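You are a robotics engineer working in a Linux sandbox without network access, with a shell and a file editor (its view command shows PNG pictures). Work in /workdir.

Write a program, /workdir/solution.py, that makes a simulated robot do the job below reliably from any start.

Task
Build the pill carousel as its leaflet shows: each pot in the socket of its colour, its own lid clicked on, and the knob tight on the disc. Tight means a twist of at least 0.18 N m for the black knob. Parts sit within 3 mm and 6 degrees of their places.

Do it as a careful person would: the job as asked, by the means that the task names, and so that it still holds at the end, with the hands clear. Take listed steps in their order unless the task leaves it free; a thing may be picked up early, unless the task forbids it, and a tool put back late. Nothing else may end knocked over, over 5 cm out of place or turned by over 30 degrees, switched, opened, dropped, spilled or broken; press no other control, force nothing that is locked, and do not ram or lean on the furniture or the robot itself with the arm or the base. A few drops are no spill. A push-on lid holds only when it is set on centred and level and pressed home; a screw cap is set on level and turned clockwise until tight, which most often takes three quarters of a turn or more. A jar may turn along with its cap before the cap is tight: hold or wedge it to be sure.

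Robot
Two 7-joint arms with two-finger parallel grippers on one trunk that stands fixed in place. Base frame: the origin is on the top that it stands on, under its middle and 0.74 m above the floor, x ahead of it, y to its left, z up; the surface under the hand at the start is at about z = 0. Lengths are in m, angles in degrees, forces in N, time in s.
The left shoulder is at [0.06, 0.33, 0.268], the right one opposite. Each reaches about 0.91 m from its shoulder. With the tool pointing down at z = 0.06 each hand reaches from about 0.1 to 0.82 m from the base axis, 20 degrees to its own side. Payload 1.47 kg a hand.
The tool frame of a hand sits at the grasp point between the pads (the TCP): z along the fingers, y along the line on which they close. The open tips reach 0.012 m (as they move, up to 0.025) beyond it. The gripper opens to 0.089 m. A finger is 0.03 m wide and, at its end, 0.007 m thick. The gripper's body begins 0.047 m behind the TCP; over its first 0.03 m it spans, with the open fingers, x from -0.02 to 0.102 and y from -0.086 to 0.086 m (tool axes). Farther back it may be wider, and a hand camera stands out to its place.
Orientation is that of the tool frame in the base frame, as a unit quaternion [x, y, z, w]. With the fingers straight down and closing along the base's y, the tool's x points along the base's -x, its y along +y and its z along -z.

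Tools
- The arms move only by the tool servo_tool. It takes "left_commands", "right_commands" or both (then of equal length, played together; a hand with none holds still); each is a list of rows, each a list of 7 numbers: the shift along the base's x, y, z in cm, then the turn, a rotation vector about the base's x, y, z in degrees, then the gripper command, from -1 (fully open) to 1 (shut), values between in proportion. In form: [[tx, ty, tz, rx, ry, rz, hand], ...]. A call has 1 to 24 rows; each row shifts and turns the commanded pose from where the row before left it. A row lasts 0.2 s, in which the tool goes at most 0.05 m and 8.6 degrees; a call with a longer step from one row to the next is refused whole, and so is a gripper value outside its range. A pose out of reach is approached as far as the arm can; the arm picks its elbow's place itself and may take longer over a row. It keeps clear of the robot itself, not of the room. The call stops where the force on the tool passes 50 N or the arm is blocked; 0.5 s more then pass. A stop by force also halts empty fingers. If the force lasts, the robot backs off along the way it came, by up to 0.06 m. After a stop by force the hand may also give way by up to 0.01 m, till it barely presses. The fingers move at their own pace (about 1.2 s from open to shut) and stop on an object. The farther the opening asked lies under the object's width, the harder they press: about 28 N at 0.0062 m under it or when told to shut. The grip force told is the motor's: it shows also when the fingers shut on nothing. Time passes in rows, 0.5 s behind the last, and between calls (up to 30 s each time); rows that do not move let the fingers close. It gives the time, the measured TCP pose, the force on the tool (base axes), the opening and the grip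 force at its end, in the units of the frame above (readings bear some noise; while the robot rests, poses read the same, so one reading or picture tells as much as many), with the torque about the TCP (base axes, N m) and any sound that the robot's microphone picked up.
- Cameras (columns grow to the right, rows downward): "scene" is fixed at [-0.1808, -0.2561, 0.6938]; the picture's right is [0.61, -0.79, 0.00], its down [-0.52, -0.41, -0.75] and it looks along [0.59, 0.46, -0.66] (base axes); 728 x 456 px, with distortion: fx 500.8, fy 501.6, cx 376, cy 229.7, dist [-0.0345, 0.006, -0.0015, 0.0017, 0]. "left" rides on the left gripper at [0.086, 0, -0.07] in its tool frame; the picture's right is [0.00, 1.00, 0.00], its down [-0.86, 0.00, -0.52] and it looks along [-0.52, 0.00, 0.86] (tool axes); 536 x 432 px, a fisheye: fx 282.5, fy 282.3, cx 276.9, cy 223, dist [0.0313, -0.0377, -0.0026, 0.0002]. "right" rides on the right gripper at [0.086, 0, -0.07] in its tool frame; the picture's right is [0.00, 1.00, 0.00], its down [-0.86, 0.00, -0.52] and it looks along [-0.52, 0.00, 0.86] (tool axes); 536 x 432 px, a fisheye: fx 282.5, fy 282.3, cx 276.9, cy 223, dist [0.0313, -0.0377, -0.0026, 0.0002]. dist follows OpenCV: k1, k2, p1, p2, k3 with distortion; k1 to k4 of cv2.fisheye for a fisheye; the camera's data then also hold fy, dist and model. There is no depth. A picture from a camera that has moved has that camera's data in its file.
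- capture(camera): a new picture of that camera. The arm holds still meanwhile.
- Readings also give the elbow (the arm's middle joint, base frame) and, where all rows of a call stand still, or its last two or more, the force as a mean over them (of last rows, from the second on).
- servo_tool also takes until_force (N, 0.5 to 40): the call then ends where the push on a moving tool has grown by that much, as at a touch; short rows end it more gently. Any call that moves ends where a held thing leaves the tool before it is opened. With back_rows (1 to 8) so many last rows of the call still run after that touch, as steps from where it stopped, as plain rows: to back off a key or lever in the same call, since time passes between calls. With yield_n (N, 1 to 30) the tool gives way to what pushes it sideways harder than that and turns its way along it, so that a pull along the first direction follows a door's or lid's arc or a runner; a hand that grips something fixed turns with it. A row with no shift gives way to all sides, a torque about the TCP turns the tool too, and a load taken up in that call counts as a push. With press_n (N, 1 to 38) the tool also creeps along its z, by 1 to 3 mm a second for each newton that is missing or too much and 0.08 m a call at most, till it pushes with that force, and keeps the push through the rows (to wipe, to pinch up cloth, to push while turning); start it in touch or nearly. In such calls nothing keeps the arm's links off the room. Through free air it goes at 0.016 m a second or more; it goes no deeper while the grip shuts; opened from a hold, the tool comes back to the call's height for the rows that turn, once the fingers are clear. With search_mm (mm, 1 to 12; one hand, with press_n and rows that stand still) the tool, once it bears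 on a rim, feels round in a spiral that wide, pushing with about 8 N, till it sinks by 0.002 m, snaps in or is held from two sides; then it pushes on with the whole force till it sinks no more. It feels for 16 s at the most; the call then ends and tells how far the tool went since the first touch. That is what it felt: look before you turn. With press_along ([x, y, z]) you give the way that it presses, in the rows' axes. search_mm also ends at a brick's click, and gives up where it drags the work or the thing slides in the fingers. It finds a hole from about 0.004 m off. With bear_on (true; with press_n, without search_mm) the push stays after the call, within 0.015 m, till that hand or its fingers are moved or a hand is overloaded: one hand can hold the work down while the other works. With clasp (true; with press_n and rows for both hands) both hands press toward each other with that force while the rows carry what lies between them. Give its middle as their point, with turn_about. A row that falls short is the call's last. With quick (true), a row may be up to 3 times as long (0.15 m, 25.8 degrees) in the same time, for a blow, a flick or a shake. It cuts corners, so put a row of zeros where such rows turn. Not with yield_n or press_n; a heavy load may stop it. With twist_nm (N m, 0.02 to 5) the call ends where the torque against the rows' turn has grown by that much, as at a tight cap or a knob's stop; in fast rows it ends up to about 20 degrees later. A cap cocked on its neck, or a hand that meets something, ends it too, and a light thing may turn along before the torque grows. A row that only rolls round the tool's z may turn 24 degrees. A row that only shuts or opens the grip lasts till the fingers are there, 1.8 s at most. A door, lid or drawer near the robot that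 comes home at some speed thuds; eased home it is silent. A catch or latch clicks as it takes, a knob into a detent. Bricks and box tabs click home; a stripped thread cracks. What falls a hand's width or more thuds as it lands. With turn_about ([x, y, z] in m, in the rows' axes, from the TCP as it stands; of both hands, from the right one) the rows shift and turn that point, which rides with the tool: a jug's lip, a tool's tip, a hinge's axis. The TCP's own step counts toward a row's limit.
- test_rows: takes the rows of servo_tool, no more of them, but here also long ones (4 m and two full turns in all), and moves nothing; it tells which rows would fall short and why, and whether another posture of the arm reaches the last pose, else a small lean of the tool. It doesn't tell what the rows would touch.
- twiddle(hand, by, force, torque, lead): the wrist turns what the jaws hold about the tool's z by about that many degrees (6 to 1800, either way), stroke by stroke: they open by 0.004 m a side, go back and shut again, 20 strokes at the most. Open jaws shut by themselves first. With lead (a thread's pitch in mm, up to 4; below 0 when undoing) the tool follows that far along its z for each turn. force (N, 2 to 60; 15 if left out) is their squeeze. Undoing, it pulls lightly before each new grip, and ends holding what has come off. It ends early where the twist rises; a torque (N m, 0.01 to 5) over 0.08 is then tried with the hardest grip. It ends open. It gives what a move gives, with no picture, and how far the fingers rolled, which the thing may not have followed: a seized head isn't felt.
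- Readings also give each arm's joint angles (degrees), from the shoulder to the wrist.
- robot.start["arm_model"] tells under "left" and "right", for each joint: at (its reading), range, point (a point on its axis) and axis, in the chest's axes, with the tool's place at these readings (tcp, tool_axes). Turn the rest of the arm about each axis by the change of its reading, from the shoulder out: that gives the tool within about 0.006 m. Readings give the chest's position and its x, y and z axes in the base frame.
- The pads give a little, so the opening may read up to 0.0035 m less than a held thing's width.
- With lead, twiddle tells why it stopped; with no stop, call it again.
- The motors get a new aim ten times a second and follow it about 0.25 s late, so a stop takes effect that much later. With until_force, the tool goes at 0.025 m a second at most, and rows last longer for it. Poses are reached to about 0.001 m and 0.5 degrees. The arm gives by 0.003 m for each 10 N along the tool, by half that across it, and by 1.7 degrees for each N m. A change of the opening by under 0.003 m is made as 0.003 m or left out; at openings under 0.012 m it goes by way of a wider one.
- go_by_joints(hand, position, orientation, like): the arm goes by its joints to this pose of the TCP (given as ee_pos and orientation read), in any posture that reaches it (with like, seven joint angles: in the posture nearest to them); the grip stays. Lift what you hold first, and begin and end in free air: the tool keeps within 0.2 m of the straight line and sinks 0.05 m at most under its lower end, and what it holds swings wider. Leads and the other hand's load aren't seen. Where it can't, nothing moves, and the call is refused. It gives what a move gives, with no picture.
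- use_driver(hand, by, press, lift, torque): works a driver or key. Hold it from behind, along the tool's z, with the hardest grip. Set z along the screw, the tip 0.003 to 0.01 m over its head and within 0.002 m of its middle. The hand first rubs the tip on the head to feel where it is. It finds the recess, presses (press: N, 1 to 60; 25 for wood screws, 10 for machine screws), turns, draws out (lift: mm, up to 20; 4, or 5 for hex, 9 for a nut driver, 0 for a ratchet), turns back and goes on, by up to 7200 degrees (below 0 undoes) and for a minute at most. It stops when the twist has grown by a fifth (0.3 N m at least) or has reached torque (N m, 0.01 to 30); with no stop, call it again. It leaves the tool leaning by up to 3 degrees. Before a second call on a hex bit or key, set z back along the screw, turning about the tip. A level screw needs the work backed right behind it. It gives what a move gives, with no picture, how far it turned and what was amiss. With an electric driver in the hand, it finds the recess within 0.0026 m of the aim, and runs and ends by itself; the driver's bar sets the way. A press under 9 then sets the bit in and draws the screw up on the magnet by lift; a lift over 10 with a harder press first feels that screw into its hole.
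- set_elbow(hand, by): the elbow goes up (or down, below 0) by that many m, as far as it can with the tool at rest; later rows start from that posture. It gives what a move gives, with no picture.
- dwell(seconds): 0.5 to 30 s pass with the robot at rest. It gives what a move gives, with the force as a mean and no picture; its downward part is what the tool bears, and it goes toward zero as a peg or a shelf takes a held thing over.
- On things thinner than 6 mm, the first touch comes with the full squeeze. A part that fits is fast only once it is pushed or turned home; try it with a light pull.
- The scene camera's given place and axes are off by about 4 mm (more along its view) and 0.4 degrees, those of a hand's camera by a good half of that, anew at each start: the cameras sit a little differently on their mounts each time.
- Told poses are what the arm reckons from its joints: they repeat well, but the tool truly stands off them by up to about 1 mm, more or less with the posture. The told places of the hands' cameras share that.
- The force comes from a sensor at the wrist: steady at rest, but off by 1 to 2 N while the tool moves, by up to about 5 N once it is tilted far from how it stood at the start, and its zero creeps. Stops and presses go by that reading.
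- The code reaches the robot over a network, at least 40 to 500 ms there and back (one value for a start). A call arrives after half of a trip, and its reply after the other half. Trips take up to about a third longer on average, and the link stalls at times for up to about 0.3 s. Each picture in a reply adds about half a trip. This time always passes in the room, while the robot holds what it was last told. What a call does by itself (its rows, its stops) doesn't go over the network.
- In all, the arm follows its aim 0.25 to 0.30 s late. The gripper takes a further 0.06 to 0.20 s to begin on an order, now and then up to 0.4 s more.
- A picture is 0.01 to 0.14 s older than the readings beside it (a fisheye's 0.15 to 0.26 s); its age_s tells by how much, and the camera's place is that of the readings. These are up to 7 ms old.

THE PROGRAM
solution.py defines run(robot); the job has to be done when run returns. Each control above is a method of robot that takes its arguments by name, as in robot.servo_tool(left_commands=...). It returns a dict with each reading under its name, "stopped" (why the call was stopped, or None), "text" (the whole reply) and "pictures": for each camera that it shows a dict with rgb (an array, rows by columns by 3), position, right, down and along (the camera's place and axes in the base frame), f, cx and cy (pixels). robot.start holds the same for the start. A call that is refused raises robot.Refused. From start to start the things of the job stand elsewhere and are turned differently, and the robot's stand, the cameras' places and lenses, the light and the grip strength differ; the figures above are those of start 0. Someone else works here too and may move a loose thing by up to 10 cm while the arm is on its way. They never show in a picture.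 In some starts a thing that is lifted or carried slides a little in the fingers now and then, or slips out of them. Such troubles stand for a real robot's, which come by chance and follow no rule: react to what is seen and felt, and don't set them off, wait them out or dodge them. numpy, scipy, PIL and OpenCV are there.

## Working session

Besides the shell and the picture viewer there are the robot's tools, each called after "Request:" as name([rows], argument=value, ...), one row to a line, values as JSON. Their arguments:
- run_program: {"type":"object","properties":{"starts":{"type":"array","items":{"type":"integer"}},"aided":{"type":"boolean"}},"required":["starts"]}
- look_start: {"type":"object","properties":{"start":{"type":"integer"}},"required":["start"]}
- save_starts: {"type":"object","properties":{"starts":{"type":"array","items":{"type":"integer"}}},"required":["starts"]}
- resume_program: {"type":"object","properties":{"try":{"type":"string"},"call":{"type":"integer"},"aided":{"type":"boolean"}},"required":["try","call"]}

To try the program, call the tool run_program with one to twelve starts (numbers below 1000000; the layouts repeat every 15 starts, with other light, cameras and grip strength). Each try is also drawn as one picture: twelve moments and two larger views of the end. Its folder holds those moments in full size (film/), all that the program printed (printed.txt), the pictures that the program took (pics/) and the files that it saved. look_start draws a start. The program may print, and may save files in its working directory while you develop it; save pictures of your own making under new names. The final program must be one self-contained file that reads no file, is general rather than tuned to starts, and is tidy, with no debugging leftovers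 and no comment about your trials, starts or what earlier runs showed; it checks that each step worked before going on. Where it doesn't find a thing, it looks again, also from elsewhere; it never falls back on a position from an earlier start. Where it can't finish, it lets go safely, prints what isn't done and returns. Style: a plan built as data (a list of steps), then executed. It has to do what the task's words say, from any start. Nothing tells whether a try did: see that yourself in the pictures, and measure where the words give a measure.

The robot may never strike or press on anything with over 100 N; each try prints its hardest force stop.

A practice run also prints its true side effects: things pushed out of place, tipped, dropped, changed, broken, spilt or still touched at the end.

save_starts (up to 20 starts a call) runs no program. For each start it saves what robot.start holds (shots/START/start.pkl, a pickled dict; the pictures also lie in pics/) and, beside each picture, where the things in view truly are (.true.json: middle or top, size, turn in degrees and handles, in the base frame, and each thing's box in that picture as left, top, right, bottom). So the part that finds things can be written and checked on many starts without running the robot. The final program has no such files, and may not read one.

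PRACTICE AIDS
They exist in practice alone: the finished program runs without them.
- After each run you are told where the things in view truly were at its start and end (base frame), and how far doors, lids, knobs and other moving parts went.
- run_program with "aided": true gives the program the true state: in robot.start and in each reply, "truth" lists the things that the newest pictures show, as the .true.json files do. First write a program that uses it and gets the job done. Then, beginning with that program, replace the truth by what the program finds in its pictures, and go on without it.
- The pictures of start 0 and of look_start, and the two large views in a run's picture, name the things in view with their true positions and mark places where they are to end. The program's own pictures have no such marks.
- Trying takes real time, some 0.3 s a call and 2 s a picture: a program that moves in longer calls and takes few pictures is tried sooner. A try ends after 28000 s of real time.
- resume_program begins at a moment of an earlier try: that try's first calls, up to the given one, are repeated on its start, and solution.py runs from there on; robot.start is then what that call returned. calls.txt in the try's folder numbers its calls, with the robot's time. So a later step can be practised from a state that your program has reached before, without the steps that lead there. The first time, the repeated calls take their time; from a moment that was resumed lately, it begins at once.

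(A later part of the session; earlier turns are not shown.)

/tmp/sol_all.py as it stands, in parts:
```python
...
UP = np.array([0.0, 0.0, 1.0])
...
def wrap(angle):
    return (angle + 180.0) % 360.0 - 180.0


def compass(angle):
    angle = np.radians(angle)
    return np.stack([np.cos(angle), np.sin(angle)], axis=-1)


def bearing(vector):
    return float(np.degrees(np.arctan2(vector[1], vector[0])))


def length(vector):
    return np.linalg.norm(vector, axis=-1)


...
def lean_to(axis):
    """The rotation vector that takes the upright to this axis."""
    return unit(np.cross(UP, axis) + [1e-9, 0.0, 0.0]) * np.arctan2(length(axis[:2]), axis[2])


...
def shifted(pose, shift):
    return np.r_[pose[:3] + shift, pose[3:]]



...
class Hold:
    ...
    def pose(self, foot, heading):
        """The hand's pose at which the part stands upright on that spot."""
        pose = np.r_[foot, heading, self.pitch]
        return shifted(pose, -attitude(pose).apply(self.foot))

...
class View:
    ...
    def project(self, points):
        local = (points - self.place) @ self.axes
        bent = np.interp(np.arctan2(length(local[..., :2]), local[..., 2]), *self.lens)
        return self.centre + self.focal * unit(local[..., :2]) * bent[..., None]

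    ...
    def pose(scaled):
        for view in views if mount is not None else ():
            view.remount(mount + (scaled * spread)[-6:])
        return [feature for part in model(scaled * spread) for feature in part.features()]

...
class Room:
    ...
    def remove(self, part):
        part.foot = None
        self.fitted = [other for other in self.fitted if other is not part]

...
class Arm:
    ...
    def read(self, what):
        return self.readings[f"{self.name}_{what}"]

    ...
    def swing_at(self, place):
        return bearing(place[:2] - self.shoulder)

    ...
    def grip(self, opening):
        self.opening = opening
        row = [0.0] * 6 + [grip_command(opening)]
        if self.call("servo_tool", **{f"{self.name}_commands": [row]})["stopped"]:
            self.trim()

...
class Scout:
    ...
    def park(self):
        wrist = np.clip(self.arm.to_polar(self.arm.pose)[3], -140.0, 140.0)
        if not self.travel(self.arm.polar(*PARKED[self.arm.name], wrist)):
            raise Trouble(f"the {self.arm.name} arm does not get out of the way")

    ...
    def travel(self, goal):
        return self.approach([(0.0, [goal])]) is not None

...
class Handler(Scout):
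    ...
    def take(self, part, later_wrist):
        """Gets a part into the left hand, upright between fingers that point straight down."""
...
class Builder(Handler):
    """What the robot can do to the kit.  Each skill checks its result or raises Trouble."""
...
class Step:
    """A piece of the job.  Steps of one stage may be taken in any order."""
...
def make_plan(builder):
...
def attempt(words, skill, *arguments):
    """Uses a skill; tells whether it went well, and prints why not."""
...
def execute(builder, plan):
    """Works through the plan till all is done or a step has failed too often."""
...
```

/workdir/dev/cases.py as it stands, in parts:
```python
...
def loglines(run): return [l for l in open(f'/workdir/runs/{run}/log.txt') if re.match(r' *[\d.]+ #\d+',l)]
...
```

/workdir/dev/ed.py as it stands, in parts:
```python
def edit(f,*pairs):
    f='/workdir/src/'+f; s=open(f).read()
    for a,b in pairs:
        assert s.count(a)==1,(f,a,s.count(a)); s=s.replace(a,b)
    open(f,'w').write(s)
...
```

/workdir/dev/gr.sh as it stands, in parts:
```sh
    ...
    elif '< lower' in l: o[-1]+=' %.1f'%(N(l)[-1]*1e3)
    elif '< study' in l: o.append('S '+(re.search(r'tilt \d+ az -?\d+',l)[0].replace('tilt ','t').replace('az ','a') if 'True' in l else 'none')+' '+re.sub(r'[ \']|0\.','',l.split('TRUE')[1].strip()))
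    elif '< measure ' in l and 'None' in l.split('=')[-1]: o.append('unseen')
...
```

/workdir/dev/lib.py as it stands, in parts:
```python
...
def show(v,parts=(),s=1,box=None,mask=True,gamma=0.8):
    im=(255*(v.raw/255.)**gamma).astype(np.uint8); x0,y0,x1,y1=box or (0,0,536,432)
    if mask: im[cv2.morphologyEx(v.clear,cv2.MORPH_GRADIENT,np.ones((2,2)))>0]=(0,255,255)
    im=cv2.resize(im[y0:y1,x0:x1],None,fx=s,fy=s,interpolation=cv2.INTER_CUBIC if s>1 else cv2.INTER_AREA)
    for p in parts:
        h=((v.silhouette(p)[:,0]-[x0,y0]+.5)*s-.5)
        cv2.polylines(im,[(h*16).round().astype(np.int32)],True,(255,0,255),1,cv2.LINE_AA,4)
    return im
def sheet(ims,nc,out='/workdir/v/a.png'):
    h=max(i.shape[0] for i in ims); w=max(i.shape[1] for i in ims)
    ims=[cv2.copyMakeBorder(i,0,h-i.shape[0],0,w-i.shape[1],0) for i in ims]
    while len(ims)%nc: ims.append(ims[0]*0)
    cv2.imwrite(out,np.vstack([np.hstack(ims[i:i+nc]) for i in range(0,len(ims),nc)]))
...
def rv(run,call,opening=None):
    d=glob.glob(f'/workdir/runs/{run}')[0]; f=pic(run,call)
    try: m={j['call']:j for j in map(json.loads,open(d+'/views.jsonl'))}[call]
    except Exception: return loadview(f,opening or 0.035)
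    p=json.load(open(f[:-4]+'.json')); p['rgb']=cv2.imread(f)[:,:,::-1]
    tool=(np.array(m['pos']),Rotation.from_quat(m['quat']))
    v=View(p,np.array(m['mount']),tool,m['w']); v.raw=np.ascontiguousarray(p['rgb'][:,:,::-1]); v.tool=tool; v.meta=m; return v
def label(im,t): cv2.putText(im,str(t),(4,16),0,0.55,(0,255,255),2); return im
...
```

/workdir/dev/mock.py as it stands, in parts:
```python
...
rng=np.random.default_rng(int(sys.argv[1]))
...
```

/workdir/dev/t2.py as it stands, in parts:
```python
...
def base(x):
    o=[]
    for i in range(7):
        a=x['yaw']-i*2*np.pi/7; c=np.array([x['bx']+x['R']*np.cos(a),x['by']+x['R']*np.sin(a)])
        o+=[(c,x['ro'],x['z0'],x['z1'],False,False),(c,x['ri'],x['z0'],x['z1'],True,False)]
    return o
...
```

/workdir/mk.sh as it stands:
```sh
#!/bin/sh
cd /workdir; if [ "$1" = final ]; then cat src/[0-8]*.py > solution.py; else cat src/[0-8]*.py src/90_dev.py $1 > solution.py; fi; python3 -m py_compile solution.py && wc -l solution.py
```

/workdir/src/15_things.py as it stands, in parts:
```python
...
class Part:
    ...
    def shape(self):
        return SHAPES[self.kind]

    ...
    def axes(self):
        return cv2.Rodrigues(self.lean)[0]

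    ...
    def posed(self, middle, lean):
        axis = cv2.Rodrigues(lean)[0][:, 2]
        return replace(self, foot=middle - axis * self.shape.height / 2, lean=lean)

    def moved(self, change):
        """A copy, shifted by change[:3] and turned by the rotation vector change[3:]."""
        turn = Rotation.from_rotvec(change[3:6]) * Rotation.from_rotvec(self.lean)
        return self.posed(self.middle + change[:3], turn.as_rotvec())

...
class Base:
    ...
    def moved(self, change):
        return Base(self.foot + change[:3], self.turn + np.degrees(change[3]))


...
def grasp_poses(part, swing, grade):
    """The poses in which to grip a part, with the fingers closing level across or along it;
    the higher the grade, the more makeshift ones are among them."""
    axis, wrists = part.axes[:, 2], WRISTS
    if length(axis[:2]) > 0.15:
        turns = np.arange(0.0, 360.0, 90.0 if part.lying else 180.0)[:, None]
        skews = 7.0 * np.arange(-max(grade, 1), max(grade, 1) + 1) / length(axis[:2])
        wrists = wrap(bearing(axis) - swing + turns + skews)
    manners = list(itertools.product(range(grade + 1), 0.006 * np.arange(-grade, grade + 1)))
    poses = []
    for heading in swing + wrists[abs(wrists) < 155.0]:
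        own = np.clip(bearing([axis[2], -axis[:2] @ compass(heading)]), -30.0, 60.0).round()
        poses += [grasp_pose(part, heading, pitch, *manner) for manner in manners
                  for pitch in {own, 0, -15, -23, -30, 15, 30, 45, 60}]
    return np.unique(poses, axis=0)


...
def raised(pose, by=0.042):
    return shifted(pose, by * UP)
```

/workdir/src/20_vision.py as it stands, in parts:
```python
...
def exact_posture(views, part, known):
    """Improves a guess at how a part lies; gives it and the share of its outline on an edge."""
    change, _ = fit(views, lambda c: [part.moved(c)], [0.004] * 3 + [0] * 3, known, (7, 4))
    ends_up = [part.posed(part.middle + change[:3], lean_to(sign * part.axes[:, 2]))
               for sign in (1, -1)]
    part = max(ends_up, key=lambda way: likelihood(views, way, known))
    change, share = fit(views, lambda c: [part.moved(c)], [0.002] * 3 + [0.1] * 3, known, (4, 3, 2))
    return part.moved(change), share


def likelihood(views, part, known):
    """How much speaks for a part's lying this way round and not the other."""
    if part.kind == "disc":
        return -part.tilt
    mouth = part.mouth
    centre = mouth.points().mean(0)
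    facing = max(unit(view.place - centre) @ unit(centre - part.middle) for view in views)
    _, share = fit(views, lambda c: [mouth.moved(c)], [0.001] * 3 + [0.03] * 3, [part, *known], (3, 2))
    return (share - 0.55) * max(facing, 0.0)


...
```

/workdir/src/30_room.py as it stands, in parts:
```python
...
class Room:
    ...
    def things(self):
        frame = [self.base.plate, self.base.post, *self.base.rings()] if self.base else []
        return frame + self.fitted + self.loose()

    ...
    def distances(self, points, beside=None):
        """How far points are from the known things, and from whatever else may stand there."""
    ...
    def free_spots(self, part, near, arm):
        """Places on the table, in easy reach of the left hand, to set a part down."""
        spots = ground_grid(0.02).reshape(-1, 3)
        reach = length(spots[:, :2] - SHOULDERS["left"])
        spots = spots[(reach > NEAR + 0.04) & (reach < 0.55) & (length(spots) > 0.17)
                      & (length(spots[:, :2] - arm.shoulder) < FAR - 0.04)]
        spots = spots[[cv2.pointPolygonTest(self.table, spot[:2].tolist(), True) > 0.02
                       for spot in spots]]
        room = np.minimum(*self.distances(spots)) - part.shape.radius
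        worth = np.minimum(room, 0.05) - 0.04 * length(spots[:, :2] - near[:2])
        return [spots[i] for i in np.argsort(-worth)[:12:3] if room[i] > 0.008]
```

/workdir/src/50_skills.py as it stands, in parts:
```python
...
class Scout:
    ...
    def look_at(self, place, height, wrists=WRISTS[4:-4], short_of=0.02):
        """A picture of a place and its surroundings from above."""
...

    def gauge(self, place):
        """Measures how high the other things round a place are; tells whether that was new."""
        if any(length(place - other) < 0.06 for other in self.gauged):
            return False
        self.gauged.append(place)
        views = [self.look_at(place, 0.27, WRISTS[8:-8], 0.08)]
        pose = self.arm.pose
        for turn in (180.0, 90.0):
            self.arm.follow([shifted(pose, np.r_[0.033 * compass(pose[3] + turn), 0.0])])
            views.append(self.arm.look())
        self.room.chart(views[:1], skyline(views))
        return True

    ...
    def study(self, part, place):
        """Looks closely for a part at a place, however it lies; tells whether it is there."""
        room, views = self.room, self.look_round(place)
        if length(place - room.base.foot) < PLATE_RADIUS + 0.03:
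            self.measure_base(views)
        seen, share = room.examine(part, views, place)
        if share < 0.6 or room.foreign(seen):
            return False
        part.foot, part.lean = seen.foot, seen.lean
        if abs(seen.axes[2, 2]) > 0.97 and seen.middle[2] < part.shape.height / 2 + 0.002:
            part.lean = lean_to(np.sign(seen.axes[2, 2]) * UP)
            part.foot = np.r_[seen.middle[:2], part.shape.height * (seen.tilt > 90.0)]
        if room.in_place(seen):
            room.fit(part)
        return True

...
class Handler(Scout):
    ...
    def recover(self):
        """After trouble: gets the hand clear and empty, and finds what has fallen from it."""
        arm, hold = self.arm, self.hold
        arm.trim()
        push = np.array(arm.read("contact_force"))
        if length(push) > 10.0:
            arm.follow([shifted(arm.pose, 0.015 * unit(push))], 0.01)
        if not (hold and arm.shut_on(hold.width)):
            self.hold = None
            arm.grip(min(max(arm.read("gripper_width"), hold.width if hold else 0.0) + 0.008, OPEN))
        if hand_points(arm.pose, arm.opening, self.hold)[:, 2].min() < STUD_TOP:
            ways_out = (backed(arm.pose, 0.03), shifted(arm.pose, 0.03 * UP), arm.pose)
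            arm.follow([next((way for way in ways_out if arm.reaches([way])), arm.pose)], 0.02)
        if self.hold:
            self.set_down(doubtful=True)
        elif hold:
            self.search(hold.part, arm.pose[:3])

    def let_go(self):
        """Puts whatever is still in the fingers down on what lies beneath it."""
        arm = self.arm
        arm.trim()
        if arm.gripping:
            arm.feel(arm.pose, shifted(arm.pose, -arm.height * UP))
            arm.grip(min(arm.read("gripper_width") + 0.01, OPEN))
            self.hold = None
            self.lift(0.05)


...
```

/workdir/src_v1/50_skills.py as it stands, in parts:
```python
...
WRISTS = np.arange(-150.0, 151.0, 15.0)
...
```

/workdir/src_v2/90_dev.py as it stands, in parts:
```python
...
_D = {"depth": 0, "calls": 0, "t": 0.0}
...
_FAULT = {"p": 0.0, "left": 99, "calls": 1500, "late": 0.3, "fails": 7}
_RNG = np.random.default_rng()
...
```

View /workdir/v/a.png

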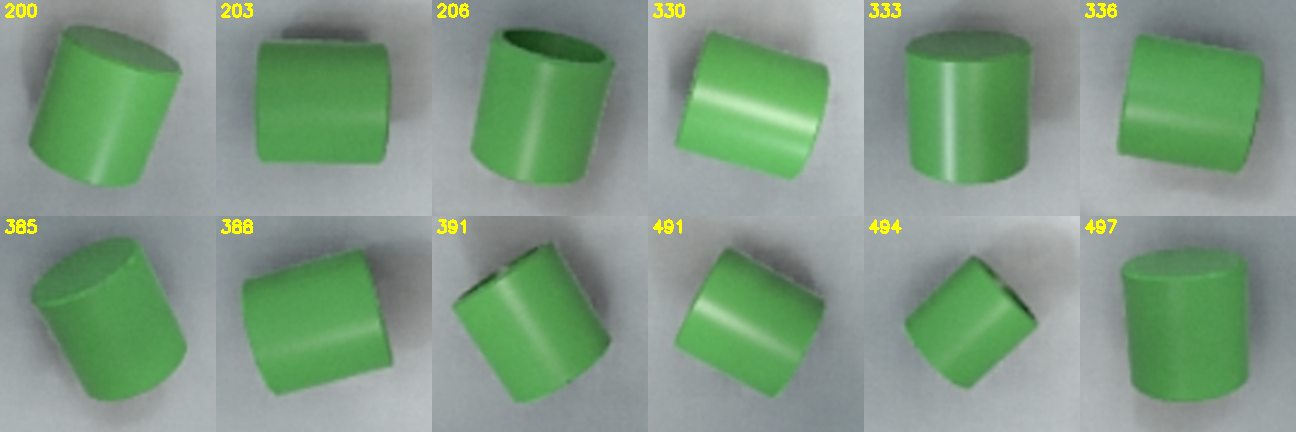

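```bash
cd /workdir/dev && cat > a_tmp.py <<'E'
from ed import *
edit('15_things.py',
('''    manners = list(itertools.product(range(grade + 1), 0.006 * np.arange(-grade, grade + 1)))
''','''    manners = [(shallow, 0.005 * aside) for shallow in range(grade + 1)
               for aside in range(-grade, grade + 1) if shallow + abs(aside) < 4]
'''))
edit('20_vision.py',
('''    ends_up = [part.posed(part.middle + change[:3], lean_to(sign * part.axes[:, 2]))
               for sign in (1, -1)]
    part = max(ends_up, key=lambda way: likelihood(views, way, known))
''','''    part = right_way_round(views, part.moved(change), known)
'''),
('''def likelihood(views''','''def right_way_round(views, part, known):
    ways = [part.posed(part.middle, lean_to(sign * part.axes[:, 2])) for sign in (1, -1)]
    return max(ways, key=lambda way: likelihood(views, way, known))


def likelihood(views'''))
edit('30_room.py',
('''        room = np.minimum(*self.distances(spots)) - part.shape.radius
        worth = np.minimum(room, 0.05) - 0.04 * length(spots[:, :2] - near[:2])
''','''        known, other = self.distances(spots)
        room = np.minimum(known, other) - part.shape.radius
        worth = (np.minimum(room, 0.05) + 0.15 * np.minimum(other, 0.2)
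                 - 0.04 * length(spots[:, :2] - near[:2]))
'''))
edit('50_skills.py',
('''    def gauge(self, place):''','''    def look_at_ends(self, part):
        """Slanting pictures of the two ends of a part that lies on its side."""
        for sign in (1.0, -1.0):
            wrist = bearing(sign * part.axes[:, 2]) - self.left.swing_at(part.middle)
            with contextlib.suppress(NoView):
                yield self.look_at(part.middle, 0.14, WRISTS[abs(wrap(WRISTS - wrist)) < 32], -0.075)

    def gauge(self, place):'''),
('''        part.foot, part.lean = seen.foot, seen.lean
        if abs(''','''        if seen.lying:
            seen = right_way_round(list(self.look_at_ends(seen)) or views, seen, room.things())
        part.foot, part.lean = seen.foot, seen.lean
        if abs('''),
('shifted(arm.pose, 0.03 * UP)','raised(arm.pose, 0.03)'),
('shifted(arm.pose, -arm.height * UP)','raised(arm.pose, -arm.height)'))
E
python3 a_tmp.py; cd ..; ./mk.sh; cd dev; python3 mock.py 3 0.15 0.9 | cut -c1-150 | tail -12; cat mock.py
```

```text
1950 solution.py
#1009 Could not put the purple pot in its socket: the held thing left the tool
   mock: slip red pot [0.568 0.226 0.018] 90
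#1075 Could not put the red pot in its socket: the held thing left the tool
   mock: slip red pot [0.578 0.278 0.018] 180
#1107 Could not put the red pot in its socket: the held thing left the tool
   mock: slip orange pot [0.513 0.312 0.018] 90
#1148 Could not put the orange pot in its socket: the held thing left the tool
   mock: slip orange pot [0.493 0.292 0.018] 90
#1181 Could not put the orange pot in its socket: the held thing left the tool
Not done: put the red pot in its socket; put the orange pot in its socket; see that the pots are in place; click the red lid on; click the orange lid 
sim 1222 s, real 128 s, cpu 128, calls 1221
[('red pot', array([0.107, 0.108, 0.024])), ('orange pot', array([0.062, 0.183, 0.006])), ('red lid', array([-0.325, -0.137, -0.04 ])), ('orange lid',
"""Kinematic stand-in for the robot, to shake out errors in the logic."""
import sys,os,importlib.util,numpy as np,cv2
sys.path.insert(0,'/workdir/dev'); from lay import truth
os.makedirs('/tmp/mock%s'%sys.argv[1],exist_ok=True); os.chdir('/tmp/mock%s'%sys.argv[1])
spec=importlib.util.spec_from_file_location('sol','/workdir/solution.py'); S=importlib.util.module_from_spec(spec); sys.modules['sol']=S; spec.loader.exec_module(S)
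from sol import *
R0=np.array([[0,1,0],[-0.8563,0,-0.5165],[-0.5165,0,0.8563]]).T
px=np.dstack(np.meshgrid(np.arange(536),np.arange(432))); fl=(px-[276.9,223])/282.5; an=length(fl)[...,None]; RAY=np.dstack([unit(fl)*np.sin(an),np.cos(an)])
rng=np.random.default_rng(int(sys.argv[1]))
class Mock:
    class Refused(Exception): pass
    def __init__(s,L,pslip,psnap):
        T=truth(L); s.pslip,s.psnap=pslip,psnap; s.t=0.0
        s.base=Base(np.r_[T['carousel base']['centre'][:2],0],T['carousel base']['yaw']+90); s.parts=[]
        for k,c in KIT:
            n={'pot':f'{c} pill pot','lid':f'{c} pot lid','disc':'grey locking disc'}.get(k)
            s.parts.append(Part(k,c,np.r_[T[n]['centre'][:2] if n in T else ([0.05,0.66] if k=='knob' else [0.25,-0.14]),0.0]))
        s.tool={'left':(np.array([.1858,.71,.289]),Rotation.from_quat([0,1,0,0])),'right':(np.array([.387,.061,.289]),Rotation.from_quat([0,1,0,0]))}
        s.w={'left':.0888,'right':.0888}; s.held={'left':None,'right':None}; s.tz=0; s.clicked=[]; s.start=s.reply()
    def place(s,p): return np.r_[(s.base.socket(p.colour) if p.colour in HUES else s.base.foot)[:2],REST[p.kind]]
    def reply(s,stopped=None,text=''):
        s.t+=1; d=dict(t=s.t,stopped=stopped,text=text+'\n'+(stopped or ''))
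        for h,(p,r) in s.tool.items():
            wr=wrap(bearing(r.as_matrix()[:,1])+90-bearing(p[:2]-SHOULDERS[h]))*(1 if h=='left' else -1)
            d.update({h+'_ee_pos':p.round(4).tolist(),h+'_orientation':r.as_quat().tolist(),h+'_contact_force':[0,0,0],h+'_ft_torque':[0,0,s.tz],h+'_gripper_width':round(s.w[h],4),h+'_finger_force':25.0*bool(s.held[h]),h+'_joint angles':[0]*6+[wr],h+'_elbow':[0,0,.5]})
        return d
    def test_rows(s,**k): return s.reply()
    def settle(s,p,wild=False):
        if wild: p.lean=lean_to(unit(rng.normal(size=3)+[0,0,.3])) if p.kind!='disc' else np.zeros(3)
        if length((p.foot-s.place(p))[:2])<0.004 and p.tilt<8: p.foot,p.lean=s.place(p),np.zeros(3); return
        m=p.middle; a=p.axes[:,2]
        while length((m-s.base.foot)[:2])<0.112+p.shape.radius or any(o is not p and length((o.middle-m)[:2])<o.shape.radius+p.shape.radius+0.008 for o in s.parts): m=m+rng.normal(size=3)*0.01
        a=UP if p.tilt<45 else -UP if p.tilt>120 else unit(a*[1,1,0])
        q=p.posed(np.r_[m[:2],p.shape.height/2 if a[2] else p.shape.radius],lean_to(a)); p.foot,p.lean=q.foot,q.lean
    def servo_tool(s,until_force=None,press_n=None,**k):
        h='left' if 'left_commands' in k else 'right'; rows=np.array(k[h+'_commands']); text=''
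        assert len(rows)<=24 and length(rows[:,:3]).max()<=5 and length(rows[:,3:6]).max()<=8.6,rows
        for row in rows:
            want=(1-row[6])/2*0.0888; H=s.held[h]
            if H and want>s.w[h]:
                s.held[h]=None; s.tz=0
                if H.part.kind!='post' and not (H.part.kind=='knob' and abs(H.part.foot[2]-KNOB_HOME)<0.001): s.settle(H.part)
            if not s.held[h]:
                p,r=s.tool[h]; before=s.w[h]; s.w[h]=want
                for q in s.parts[::-1]+[s.base.post]:
                    m=r.inv().apply(q.middle-p); a=r.inv().apply(q.axes[:,2]); a=unit(a*([0,1,0] if abs(a[1])>.7 else [1,0,1])); H=Hold(q,m*[1,0,1]-a*q.shape.height/2,a)
                    if want<H.width<before and abs(m[0])<.025 and abs(m[1])<.012 and -0.01<m[2]<.038: s.held[h]=H; s.w[h]=H.width; break
            for _ in range(6):
                p,r=s.tool[h]; d=Rotation.from_rotvec(row[3:6]/6,degrees=True); s.tool[h]=(p+row[:3]/600,d*r); H=s.held[h]
                if H and H.part.kind=='post':
                    on=[q for q in s.parts if length(q.foot-s.place(q))<0.003]; s.base=s.base.moved(np.r_[row[:2]/600,0,np.radians(row[5]/6)])
                    for q in on: q.foot=s.place(q)
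                elif H:
                    q=H.at(s.tool[h]); H.part.foot,H.part.lean=q.foot,q.lean
                    if H.part in s.clicked: s.parts[s.parts.index(H.part)-7].foot=q.foot-[0,0,0.0283]
                    if q.kind=='knob' and abs(q.foot[2]-KNOB_HOME)<0.001: s.tz-=row[5]/20
                    floor=REST[q.kind] if length((q.foot-s.place(q))[:2])<(0.004 if q.kind=='knob' else 0.002) else ENTRY[q.kind] if length((q.foot-s.place(q))[:2])<0.02 else 0
                    if until_force and row[2]<0 and q.points()[:,2].min()<floor: return s.reply('as much as was asked')
                elif until_force and s.w[h]<0.02 and any(length((q.middle-p)[:2])<.01 and q.points()[:,2].max()>p[2]-.0255 for q in s.parts): return s.reply('as much as was asked')
            if H and H.part.kind!='post' and length(row[:2])>1 and rng.random()<s.pslip:
                s.held[h]=None; s.w[h]=want; s.settle(H.part,True); print('   mock: slip',H.part,H.part.middle.round(3),round(H.part.tilt)); return s.reply('the held thing left the tool')
        if press_n and press_n>20:
            lid=min(s.parts[7:14],key=lambda q:length(q.middle-s.tool[h][0]))
            if lid not in s.clicked: s.clicked.append(lid); text='heard: snap'*(rng.random()<s.psnap)
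        return s.reply(text=text)
    def twiddle(s,**k):
        p,r=s.tool['left']; s.tool['left']=(p+(KNOB_HOME-s.parts[-1].foot[2])*UP,r); s.parts[-1].foot[2]=KNOB_HOME; return s.reply('twist rose')
    def capture(s,camera):
        p,r=s.tool[camera]; A=r.as_matrix()@R0; c=p+r.apply([.086,0,-.07]); D=RAY@A.T; im=np.full((432,536,3),140.,np.float32); Z=np.ones((432,536))
        for q in [s.base.plate,s.base.post,*s.base.rings(),*s.parts]:
            sel=D@unit(q.middle-c)>np.cos(min(1.5,1.3*np.hypot(q.shape.radius,q.shape.height/2)/length(q.middle-c)))
            if not sel.any(): continue
            e=0.0017 if q.kind=='knob' else 0.0007; q.shape.__dict__['radius']-=e; t=q.meets(c,c+D[sel]*1.5); q.shape.__dict__['radius']+=e
            loc=(c+D[sel]*1.5*t[:,None]-q.foot)@q.axes; rr=length(loc[:,:2]); hit=t<Z[sel]
            col=cv2.cvtColor(np.float32([[[HUES[q.colour],.75,170]]]),cv2.COLOR_HSV2RGB)[0,0] if q.colour in HUES else np.full(3,{'white':210.,'grey':80.,'black':35.}[q.colour])
            col=np.tile(col,(len(t),1))
            if q.kind=='ring': col[rr<.0185]=200
            if q.kind in('pot','lid','knob'): m=q.mouth.shape.outline[0]; col[(rr<m[0])&(abs(loc[:,2]-m[1])<1e-4)]*=.45
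            im[sel]=np.where(hit[:,None],col,im[sel]); Z[sel]=np.minimum(Z[sel],t)
        im=np.clip(cv2.GaussianBlur(im,(0,0),.6)+rng.normal(size=im.shape)*1.5,0,255).astype(np.uint8)
        d=s.reply(); d['pictures']={camera:dict(rgb=im,position=c,right=A[:,0],down=A[:,1],along=A[:,2],f=282.5,fy=282.5,cx=276.9,cy=223,dist=[0,0,0,0])}; return d
M=Mock(int(sys.argv[1]),float(sys.argv[2]),float(sys.argv[3])); S.run(M)
print([ (str(p),(p.foot-M.place(p)).round(3)) for p in M.parts if length(p.foot-M.place(p))>0.001])
```

```bash
cd /workdir/dev; python3 mock.py 3 0.03 0.9 | cut -c1-150 | tail -3; cat > x4.py <<'E'
def _drop(b, part):
    b.take(part, None); room = b.room; rng = _RNG
    far = {"pot": 0.05, "lid": 0.045, "disc": 0.11, "knob": 0.085}[part.kind]
    spot = room.base.foot + np.r_[rng.uniform(0.028, far) * compass(b.arm.swing_at(room.base.foot) + rng.uniform(-130, 130)), 0.088]
    for _ in range(5):
        if b.travel(b.hold.pose(spot, b.arm.swing_at(spot) + rng.choice([-1, 1]) * rng.uniform(80, 130)) + [0, 0, 0, 0, rng.uniform(-5, 5)]): break
    b.arm.grip(0.06)
def _run(robot):
    b = Builder(robot); plan = make_plan(b)
    for stage, n in ((1, 2), (3, 4), (6, 2), (8, 2)):
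        steps = [s for s in plan if s.stage == stage]; step = steps[_RNG.integers(len(steps))]
        execute(b, [s for s in plan if s.stage <= stage and s is not step])
        for i in range(n):
            if step.part in b.room.fitted: b.room.fitted.remove(step.part)
            _D["fails"] = 0; first = _D["calls"]
            attempt("drop", _drop, b, step.part); attempt("recover", b.recover)
            trial = Step(0, "seat", b.seat, (step.part,)); execute(b, [trial]); print("#%d-%d" % (first, _D["calls"]), step.part, trial.done, end="; ")
            if not trial.done: return
    execute(b, plan); b.park(); print([s.words for s in plan if not s.done])
_FAULT.update(fails=5, calls=2200)
E
cd ..; ./mk.sh dev/x4.py
```

```text
The carousel is built.
sim 1065 s, real 89 s, cpu 90, calls 1064
[('black knob', array([-0.   ,  0.   , -0.008]))]
1970 solution.py
```

Request:
run_program(starts=[33,38,43,31], aided=true)

```text
start 33: the program ran to its end; ended at 1811 s after 1170 calls; force stops 0; side effects: none; picture: runs/024_start33/film.png
truly, at the start (base frame, m): carousel base middle [0.407, 0.186, 0.041], turned -104.0 degrees; red pill pot middle [0.49, 0.512, 0.018], turned -74.0 degrees; orange pill pot middle [0.543, 0.412, 0.018], turned -19.0 degrees; yellow pill pot middle [0.525, 0.326, 0.018], turned 142.0 degrees; green pill pot middle [0.58, 0.508, 0.018], turned -44.0 degrees; teal pill pot middle [0.244, 0.409, 0.018], turned 114.0 degrees; blue pill pot middle [0.395, 0.414, 0.018], turned 46.0 degrees; purple pill pot middle [0.249, 0.275, 0.018], turned -170.0 degrees; grey locking disc middle [0.294, 0.571, 0.009], turned -62.0 degrees; red pot lid middle [0.146, 0.033, 0.006], turned 173.0 degrees; orange pot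 lid middle [0.423, -0.131, 0.006], turned -71.0 degrees; yellow pot lid middle [0.314, -0.051, 0.006], turned 163.0 degrees; green pot lid middle [0.417, -0.019, 0.006], turned 125.0 degrees; teal pot lid middle [0.33, 0.027, 0.006], turned 45.0 degrees; blue pot lid middle [0.171, 0.246, 0.006], turned 61.0 degrees; purple pot lid middle [0.21, 0.003, 0.006], turned 41.0 degrees
truly, at the end (base frame, m): carousel base middle [0.375, 0.157, 0.041], turned -105.0 degrees; red pill pot middle [0.438, 0.139, 0.03], turned -119.0 degrees; orange pill pot middle [0.401, 0.097, 0.03], turned -88.0 degrees; yellow pill pot middle [0.344, 0.098, 0.03], turned -22.0 degrees; green pill pot middle [0.31, 0.144, 0.03], turned -80.0 degrees; teal pill pot middle [0.324, 0.2, 0.03], turned 77.0 degrees; blue pill pot middle [0.377, 0.222, 0.03], turned 19.0 degrees; purple pill pot middle [0.427, 0.196, 0.03], turned 112.0 degrees; grey locking disc middle [0.294, 0.571, 0.009], turned -62.0 degrees; red pot lid middle [0.438, 0.139, 0.045], turned -122.0 degrees; orange pot lid middle [0.349, 0.14, 0.024], turned 163.0 degrees; yellow pot lid middle [0.344, 0.098, 0.045], turned -176.0 degrees; green pot lid middle [0.31, 0.144, 0.045], turned 169.0 degrees; teal pot lid middle [0.324, 0.2, 0.045], turned 74.0 degrees; blue pot lid middle [0.377, 0.222, 0.045], turned 26.0 degrees; purple pot lid middle [0.427, 0.196, 0.045], turned 95.0 degrees
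#199-351 teal pot True; #351-392 teal pot True; #714 Could not seat: the orange lid could not be gripped
#1011 Could not seat: the orange lid could not be taken from above
#564-1039 orange lid True; #1165 Could not seat: the orange lid could not be gripped
#1166 Could not seat: no hand gets at the orange lid
#1167 Could not seat: no hand gets at the orange lid
#1168 Could not seat: no hand gets at the orange lid
#1169 Could not seat: no hand gets at the orange lid
#1170 Could not seat: no hand gets at the orange lid
too many failures
sim 1811 s, real 1350 s, cpu 136, calls 1170

start 38: the program ran to its end; ended at 4003 s after 2200 calls; force stops 0; side effects: none; picture: runs/024_start38/film.png
truly, at the start (base frame, m): carousel base middle [0.384, 0.184, 0.041], turned -100.0 degrees; red pill pot middle [0.17, 0.401, 0.018], turned -92.0 degrees; orange pill pot middle [0.397, 0.355, 0.018], turned 154.0 degrees; yellow pill pot middle [0.228, 0.385, 0.018], turned 166.0 degrees; green pill pot middle [0.506, 0.39, 0.018], turned 59.0 degrees; teal pill pot middle [0.55, 0.513, 0.018], turned -8.0 degrees; blue pill pot middle [0.203, 0.261, 0.018], turned -17.0 degrees; purple pill pot middle [0.456, 0.56, 0.018], turned -174.0 degrees; grey locking disc middle [0.273, 0.563, 0.009], turned 30.0 degrees; red pot lid middle [0.428, -0.002, 0.006], turned 8.0 degrees; orange pot lid middle [0.202, 0.123, 0.006], turned 82.0 degrees; yellow pot lid middle [0.337, -0.029, 0.006], turned -168.0 degrees; green pot lid middle [0.342, -0.106, 0.006], turned 86.0 degrees; teal pot lid middle [0.184, -0.11, 0.006], turned -91.0 degrees; blue pot lid middle [0.491, -0.066, 0.006], turned 175.0 degrees; purple pot lid middle [0.168, 0.026, 0.006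], turned 122.0 degrees
truly, at the end (base frame, m): carousel base middle [0.358, 0.186, 0.041], turned -101.0 degrees; red pill pot middle [0.422, 0.174, 0.03], turned 145.0 degrees; orange pill pot middle [0.388, 0.127, 0.03], turned 118.0 degrees; yellow pill pot middle [0.331, 0.126, 0.03], turned 46.0 degrees; green pill pot middle [0.294, 0.169, 0.03], turned 11.0 degrees; teal pill pot middle [0.304, 0.225, 0.03], turned -113.0 degrees; blue pill pot middle [0.356, 0.251, 0.03], turned 70.0 degrees; purple pill pot middle [0.408, 0.229, 0.03], turned 53.0 degrees; grey locking disc middle [0.345, 0.122, 0.06], turned 94.0 degrees; red pot lid middle [0.422, 0.174, 0.045], turned 63.0 degrees; orange pot lid middle [0.388, 0.127, 0.045], turned 106.0 degrees; green pot lid middle [0.294, 0.169, 0.045], turned 119.0 degrees; teal pot lid middle [0.304, 0.225, 0.045], turned -38.0 degrees; blue pot lid middle [0.356, 0.251, 0.045], turned -23.0 degrees; purple pot lid middle [0.408, 0.229, 0.045], turned -164.0 degrees; black knob middle [0.348, 0.407, 0.011], turned 91.0 degrees
#192-319 teal pot True; #319-437 teal pot True; #733 Could not seat: the purple lid could not be gripped
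#935 Could not seat: the purple lid could not be taken from above
#598-950 purple lid True; #950-1051 purple lid True; #1158 Could not seat: the purple lid does not go into its place
#1051-1283 purple lid True; #1445 Could not seat: the purple lid could not be taken from above
#1283-1525 purple lid True; #1545-1584 grey disc True; #1693 Could not recover: something is in the hand's way
#1982 Could not seat: out of reach
call limit
sim 4000 s, real 2734 s, cpu 240, calls 2201

start 43: the program ran to its end; ended at 1874 s after 1247 calls; force stops 0; side effects: none; picture: runs/024_start43/film.png
truly, at the start (base frame, m): carousel base middle [0.328, 0.258, 0.041], turned -96.0 degrees; red pill pot middle [0.191, 0.377, 0.018], turned 132.0 degrees; orange pill pot middle [0.432, 0.102, 0.018], turned 91.0 degrees; yellow pill pot middle [0.42, 0.451, 0.018], turned -10.0 degrees; green pill pot middle [0.083, 0.467, 0.018], turned 146.0 degrees; teal pill pot middle [0.39, 0.587, 0.018], turned 109.0 degrees; blue pill pot middle [0.338, 0.428, 0.018], turned 87.0 degrees; purple pill pot middle [0.474, 0.533, 0.018], turned 149.0 degrees; grey locking disc middle [0.266, 0.613, 0.009], turned 128.0 degrees; red pot lid middle [0.458, 0.023, 0.006], turned -65.0 degrees; orange pot lid middle [0.132, 0.094, 0.006], turned 144.0 degrees; yellow pot lid middle [0.336, 0.019, 0.006], turned -107.0 degrees; green pot lid middle [0.235, 0.111, 0.006], turned -111.0 degrees; teal pot lid middle [0.167, -0.007, 0.006], turned -83.0 degrees; blue pot lid middle [0.282, -0.046, 0.006], turned 102.0 degrees; purple pot lid middle [0.343, 0.094, 0.006], turned -144.0 degrees
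truly, at the end (base frame, m): carousel base middle [0.329, 0.258, 0.041], turned -96.0 degrees; red pill pot middle [0.395, 0.251, 0.03], turned 98.0 degrees; orange pill pot middle [0.365, 0.202, 0.03], turned 131.0 degrees; yellow pill pot middle [0.307, 0.196, 0.03], turned 150.0 degrees; green pill pot middle [0.266, 0.236, 0.03], turned 83.0 degrees; teal pill pot middle [0.273, 0.293, 0.03], turned 61.0 degrees; blue pill pot middle [0.321, 0.324, 0.03], turned 66.0 degrees; purple pill pot middle [0.375, 0.305, 0.03], turned 92.0 degrees; grey locking disc middle [0.266, 0.613, 0.009], turned 128.0 degrees; red pot lid middle [0.395, 0.251, 0.045], turned -55.0 degrees; orange pot lid middle [0.365, 0.202, 0.045], turned -166.0 degrees; yellow pot lid middle [0.307, 0.196, 0.045], turned -72.0 degrees; green pot lid middle [0.266, 0.236, 0.045], turned -86.0 degrees; teal pot lid middle [0.273, 0.293, 0.045], turned -20.0 degrees; blue pot lid middle [0.356, 0.263, 0.031], turned -116.0 degrees; purple pot lid middle [0.375, 0.305, 0.045], turned -108.0 degrees
#317 Could not seat: the yellow pot could not be gripped
#325 Could not seat: stopped in row 2 (left hand): the held thing left the tool; the comman
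#465 Could not seat: the yellow pot could not be gripped
#580 Could not seat: the yellow pot could not be gripped
#695 Could not seat: the yellow pot could not be gripped
#168-851 yellow pot True; #851-995 yellow pot True; #1193 Could not seat: stopped in row 3 (left hand): the held thing left the tool; the comman
#1217 Could not seat: no hand gets at the blue lid
#1223 Could not seat: no hand gets at the blue lid
#1229 Could not seat: no hand gets at the blue lid
#1235 Could not seat: no hand gets at the blue lid
#1241 Could not seat: no hand gets at the blue lid
#1247 Could not seat: no hand gets at the blue lid
too many failures
sim 1874 s, real 1352 s, cpu 151, calls 1247

start 31: the program ran to its end; ended at 1822 s after 1208 calls; force stops 0; side effects: none; picture: runs/024_start31/film.png
truly, at the start (base frame, m): carousel base middle [0.375, 0.24, 0.041], turned -91.0 degrees; red pill pot middle [0.184, 0.372, 0.018], turned 18.0 degrees; orange pill pot middle [0.485, 0.58, 0.018], turned 12.0 degrees; yellow pill pot middle [0.196, 0.255, 0.018], turned 161.0 degrees; green pill pot middle [0.393, 0.488, 0.018], turned -176.0 degrees; teal pill pot middle [0.296, 0.47, 0.018], turned 151.0 degrees; blue pill pot middle [0.314, 0.622, 0.018], turned 170.0 degrees; purple pill pot middle [0.329, 0.403, 0.018], turned -44.0 degrees; grey locking disc middle [0.181, 0.575, 0.009], turned 60.0 degrees; red pot lid middle [0.21, 0.168, 0.006], turned -138.0 degrees; orange pot lid middle [0.366, 0.039, 0.006], turned 80.0 degrees; yellow pot lid middle [0.436, 0.089, 0.006], turned -4.0 degrees; green pot lid middle [0.369, -0.058, 0.006], turned -145.0 degrees; teal pot lid middle [0.453, -0.032, 0.006], turned -157.0 degrees; blue pot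 lid middle [0.072, 0.097, 0.006], turned -137.0 degrees; purple pot lid middle [0.218, 0.075, 0.006], turned -25.0 degrees
truly, at the end (base frame, m): carousel base middle [0.375, 0.24, 0.041], turned -91.0 degrees; red pill pot middle [0.441, 0.239, 0.03], turned -43.0 degrees; orange pill pot middle [0.416, 0.187, 0.03], turned -42.0 degrees; yellow pill pot middle [0.36, 0.175, 0.03], turned 176.0 degrees; green pill pot middle [0.316, 0.211, 0.03], turned 129.0 degrees; teal pill pot middle [0.316, 0.268, 0.03], turned 80.0 degrees; blue pill pot middle [0.36, 0.304, 0.03], turned 97.0 degrees; purple pill pot middle [0.416, 0.291, 0.03], turned -59.0 degrees; grey locking disc middle [0.181, 0.575, 0.009], turned 60.0 degrees; red pot lid middle [0.441, 0.239, 0.045], turned -105.0 degrees; orange pot lid middle [0.416, 0.187, 0.045], turned 55.0 degrees; yellow pot lid middle [0.36, 0.175, 0.045], turned 166.0 degrees; green pot lid middle [0.316, 0.211, 0.045], turned -106.0 degrees; teal pot lid middle [0.402, 0.241, 0.031], turned 141.0 degrees; blue pot lid middle [0.36, 0.304, 0.045], turned -149.0 degrees; purple pot lid middle [0.416, 0.291, 0.045], turned 34.0 degrees
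#183-250 teal pot True; #250-302 teal pot True; #502-583 teal lid True; #583-725 teal lid True; #794 Could not seat: out of reach
#891 Could not seat: the teal lid could not be gripped
#986 Could not seat: the teal lid could not be gripped
#1061 Could not seat: out of reach
#1114 Could not seat: out of reach
#1208 Could not seat: the teal lid could not be gripped
too many failures
sim 1822 s, real 1316 s, cpu 115, calls 1208
```

```bash
cd /workdir; sed -i 's/re.sub(r.\[ \\.\]|0\\..,..,l.split(.TRUE.)\[1\].strip()))/re.sub(r"[^0-9,-]|0\\.","",l.split("TRUE")[1]).strip(","))/' dev/gr.sh; git diff 2>/dev/null; grep -n TRUE dev/gr.sh | cut -c150-; python3 - <<'E'
s=open('/workdir/dev/gr.sh').read()
i=s.index("+' '+re.sub("); j=s.index('\n',i)
open('/workdir/dev/gr.sh','w').write(s[:i]+"+' '+re.sub(r'0\\.|[^0-9,-]','',l.split('TRUE')[1]).strip(','))"+s[j:])
E
dev/gr.sh 024_start33 564 1167; echo; dev/gr.sh 024_start31 725 1000; echo;  dev/gr.sh 024_start43 168 600; echo; dev/gr.sh 024_start43 1150 1220
```

```text
 '+re.sub(r"[^0-9,-]|0\.","",l.split("TRUE")[1]).strip(","))
#577 G z26 h-187 p0 ok w42|S t109 a136 431,184,033,109|#611 G z61 h-142 p0 NO touch@68|S t108 a135 431,184,033,109|#637 G z61 h37 p0 NO touch@68|S t122 a137 431,184,033,109|#666 G z57 h-27 p15 NO touch@66|S t109 a134 431,184,033,109|#692 G z61 h-144 p0 NO touch@68|S t71 a-46 431,184,033,109|#714 !the orange lid could not be gripped')|#719 G z56 h-38 p0 NO touch@72|S t108 a134 431,184,033,109|#746 G z60 h44 p0 NO touch@68|S none 431,184,033,109|S t71 a-46 431,184,033,109|#812 G z58 h-39 p-15 NO touch@67|S t120 a136 431,184,033,109|#837 G z58 h46 p0 ok w15|L p0 -0.1|S t180 a-90 222,151,006,180|#864 G z27 h72 p60 ok w41|L p-34 1.4|S t1 a48 233,163,021,90|#896 G z53 h26 p0 NO w36|S t90 a-62 233,163,021,90|#924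 G z40 h-159 p0 ok w12|L p0 0.9|S t95 a-177 29,401,021,90|#956 G z33 h3 p0 ok w42|L p-9 1.5|S t180 a-90 29,37,006,180|#982 G z27 h-65 p60 ok w41|L p-34 -0.2|S t90 a152 289,398,021,90|#1011 !the orange lid could not be taken from above')|#1016 G z34 h-35 p60 ok w42|L p-22 2.7|#1029 G z26 h-133 p0 ok w42|L p0 -0.1|#1046 G z66 h-154 p0 ok w42|S t120 a-167 345,147,033,120|#1081 G z52 h29 p0 NO touch@67|S t120 a-167 345,147,033,120|#1107 G z73 h-61 p-30 NO w4|S t167 a-171 348,142,024,161|#1128 G z44 h39 p-15 NO w32|S t6 a90 349,14,024,161|#1150 G z48 h-138 p0 NO touch@73|S t23 a139 349,14,024,161|#1165 !the orange lid could not be gripped')|#1166 !no hand gets at the orange lid')|#1167 !no hand gets at the orange lid')

#729 G z66 h61 p0 ok w42|S t129 a166 401,241,031,130|#754 G z61 h-5 p15 NO touch@67|S t130 a167 401,241,031,130|#773 G z60 h-4 p15 NO touch@67|S t130 a168 401,241,031,130|#794 !out of reach')|#804 G z62 h-2 p15 NO touch@73|S t130 a167 401,241,031,130|#826 G z58 h176 p0 NO touch@73|S t130 a168 401,241,031,130|#848 G z61 h177 p-30 NO touch@66|S t130 a167 401,241,031,130|#875 G z59 h176 p0 NO touch@67|S t131 a167 401,241,031,130|#891 !the teal lid could not be gripped')|#900 G z57 h6 p60 NO touch@62|S t129 a167 401,241,031,130|#920 G z58 h-4 p0 NO touch@73|S t130 a167 401,241,031,130|#943 G z62 h176 p-30 NO touch@66|S t130 a167 401,241,031,130|#970 G z62 h-4 p30 NO touch@68|S t130 a167 401,241,031,130|#986 !the teal lid could not be gripped')|#994 G z57 h5 p60 NO touch@62

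#172 G z41 h-27 p0 ok w35|S t91 a-172 335,288,03,91|#205 G z71 h84 p30 NO w28|S t87 a-171 335,288,03,91|#233 G z71 h-95 p-30 NO w28|S t90 a-166 338,288,03,90|#262 G z70 h90 p45 NO w28|S t91 a-164 338,289,03,90|#293 G z71 h-88 p-30 NO w28|S t90 a-163 338,289,03,90|#317 !the yellow pot could not be gripped')|#322 G z68 h93 p60 ok w36|#325 !stopped in row 2 (left hand): the held thing lef|S t91 a-161 338,289,03,90|#353 G z71 h123 p-23 NO w29|S t89 a-161 339,289,03,90|#381 G z71 h95 p30 NO w29|S t90 a-161 339,289,03,90|#408 G z71 h-57 p30 NO w29|S t90 a-162 339,289,03,90|#440 G z71 h-86 p-30 NO w29|S t90 a-161 339,289,03,90|#465 !the yellow pot could not be gripped')|#470 G z70 h-57 p15 NO touch@72|S t91 a-161 339,289,03,90|#496 G z71 h123 p-23 NO w29|S t90 a-161 339,289,03,90|#524 G z68 h95 p60 NO w27|S t91 a-162 339,289,03,90|#556 G z71 h94 p30 NO w29|S t90 a19 339,289,03,90|#580 !the yellow pot could not be gripped')|#585 G z71 h-85 p-23 NO w28

#1159 G z26 h-30 p0 ok w42|S t71 a-54 357,259,033,109|#1190 G z75 h21 p-23 ok w13|#1193 !stopped in row 3 (left hand): the held thing lef|S t134 a165 356,263,031,135|#1217 !no hand gets at the blue lid')
```

```bash
cd /workdir; dev/gr.sh 024_start38 598 1530 | cut -c1-3200; echo; dev/gr.sh 024_start38 1584 1800; grep -h "TRUTH.*carousel" runs/024_start3[38]/log.txt | sed -E 's/^ *[0-9.]+ (#[0-9]+).*carousel base (\[[^]]*\]).*/\1 \2/' | paste -sd' ' | sed 's/, 0.041//g; s/0\.//g'
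```

```text
#602 G z26 h-26 p0 ok w42|S t90 a-50 407,182,033,90|#634 G z55 h-43 p-15 NO touch@62|S t90 a131 407,182,033,90|#660 G z56 h-35 p0 NO touch@63|S t90 a130 407,182,033,90|#686 G z56 h-43 p-15 NO touch@62|S t90 a-50 407,182,033,90|#712 G z55 h-36 p0 NO touch@63|S t90 a-50 407,182,033,90|#733 !the purple lid could not be gripped')|#738 G z55 h130 p0 NO touch@75|S t91 a-50 407,182,033,90|#767 G z61 h144 p30 ok w41|L p-30 1.0|S t180 a-90 407,182,033,90|unseen|S t180 a-90 129,149,006,180|#814 G z27 h-204 p60 ok w41|L p-34 -0.2|S t90 a-112 208,141,021,90|#850 G z38 h61 p45 ok w42|L p-30 1.1|S t180 a-90 21,142,006,180|#877 G z27 h83 p60 ok w41|L p-34 -0.1|S t90 a-112 208,14,021,90|#913 G z38 h61 p30 ok w42|L p-35 0.9|S t0 a0 215,139,006,0|#935 !the purple lid could not be taken from above')|#940 G z26 h99 p0 ok w42|L p-0 0.7|#954 G z66 h135 p0 ok w42|S t75 a75 396,201,034,105|#986 G z57 h75 p-30 NO touch@63|S t105 a-106 396,201,034,105|#1012 G z50 h67 p45 ok w42|L p-35 2.3|S t0 a0 211,144,006,0|#1041 G z26 h-21 p0 ok w42|L p0 0.5|#1055 G z66 h-45 p0 ok w42|S t141 a172 412,193,028,146|#1080 G z51 h15 p60 NO touch@53|S t146 a175 412,193,028,146|#1099 G z54 h8 p60 ok w41|L p0 -5.8|S t4 a125 218,137,006,180|#1125 G z29 h-156 p0 ok w42|L p0 8.9|L p-0 7.0|L p-0 9.9|#1158 !the purple lid does not go into its place')|L p0 1.3|S t180 a-90 43,461,006,180|#1184 G z30 h-101 p-30 ok w42|L p60 -0.8|S t180 a-90 435,483,006,180|#1211 G z30 h-8 p-30 ok w42|L p60 -0.9|S t90 a-26 428,46,021,90|#1243 G z38 h-33 p-23 ok w43|L p45 -0.2|S t0 a0 427,467,006,0|#1273 G z26 h-130 p0 ok w42|L p-0 0.7|#1287 G z66 h-46 p0 ok w42|S t67 a-56 377,172,033,114|#1319 G z59 h-41 p-23 ok w43|L p23 -0.2|S t180 a-90 251,04,006,180|#1345 G z27 h48 p60 ok w42|L p-34 0.6|S t180 a-90 228,054,006,180|#1371 G z27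 h-209 p60 ok w42|L p-34 0.7|S t180 a-90 228,054,006,180|#1397 G z27 h53 p60 ok w41|L p-34 -0.1|S t180 a-90 228,054,006,180|#1423 G z27 h65 p60 ok w41|L p-34 -0.0|S t177 a108 223,042,006,180|#1445 !the purple lid could not be taken from above')|#1451 G z32 h-0 p-30 ok w42|L p60 -0.8|S t90 a49 253,04,021,90|#1489 G z39 h-138 p45 ok w42|L p-20 1.2|S t0 a0 249,041,006,0|#1515 G z26 h93 p0 ok w42|L p0 0.9

#1588 G z84 h64 p0 ok w24|S none 345,122,06,0|S none 345,122,06,0|S none 345,122,06,0|S none 345,122,06,0|S none 345,122,06,0|S none 345,122,06,0|S none 345,122,06,0|#1693 !something is in the hand's way")|S none 345,122,06,0|S none 345,122,06,0|S none 345,122,06,0|S none 345,122,06,0|S none 345,122,06,0|S none 345,122,06,0
#368 [406, 186] #491 [407, 186] #850 [375, 157] #1112 [358, 186]
```

```bash
cd /workdir/dev; cat > a_tmp.py <<'E'
from cases import *
ims=[]
for run,hi,name in (('024_start33',610,'orange pot lid'),('024_start33',1165,'orange pot lid'),('024_start31',752,'teal pot lid'),('024_start43',1217,'blue pot lid'),('024_start38',1640,'grey locking disc'),('024_start38',1640,'')):
    call=[int(l.split()[1][1:]) for l in loglines(run) if '< measure_base' in l and int(l.split()[1][1:])<=hi][-1]
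    v=rv(run,call-3*(not name)); p=v.meta['truth']['carousel base'][0]; x,y=v.project(np.array(p)).astype(int); x=min(max(x,130),406); y=min(max(y,105),327)
    ims.append(label(show(v,mask=False,s=1.7,box=(x-130,y-105,x+130,y+105)) if 'lid' in name else show(v,mask=False,s=.82),call))
sheet(ims,3)
E
python3 a_tmp.py
```

```text
Traceback (most recent call last):
  File "/workdir/dev/a_tmp.py", line 5, in <module>
    v=rv(run,call-3*(not name)); p=v.meta['truth']['carousel base'][0]; x,y=v.project(np.array(p)).astype(int); x=min(max(x,130),406); y=min(max(y,105),327)
  File "/workdir/dev/lib.py", line 37, in rv
    d=glob.glob(f'/workdir/runs/{run}')[0]; f=pic(run,call)
                                              ~~~^^^^^^^^^^
  File "/workdir/dev/lib.py", line 35, in pic
    return fs[caps.index(call)-(len(caps)-len(fs))]
              ~~~~~~~~~~^^^^^^
ValueError: 1165 is not in list
```

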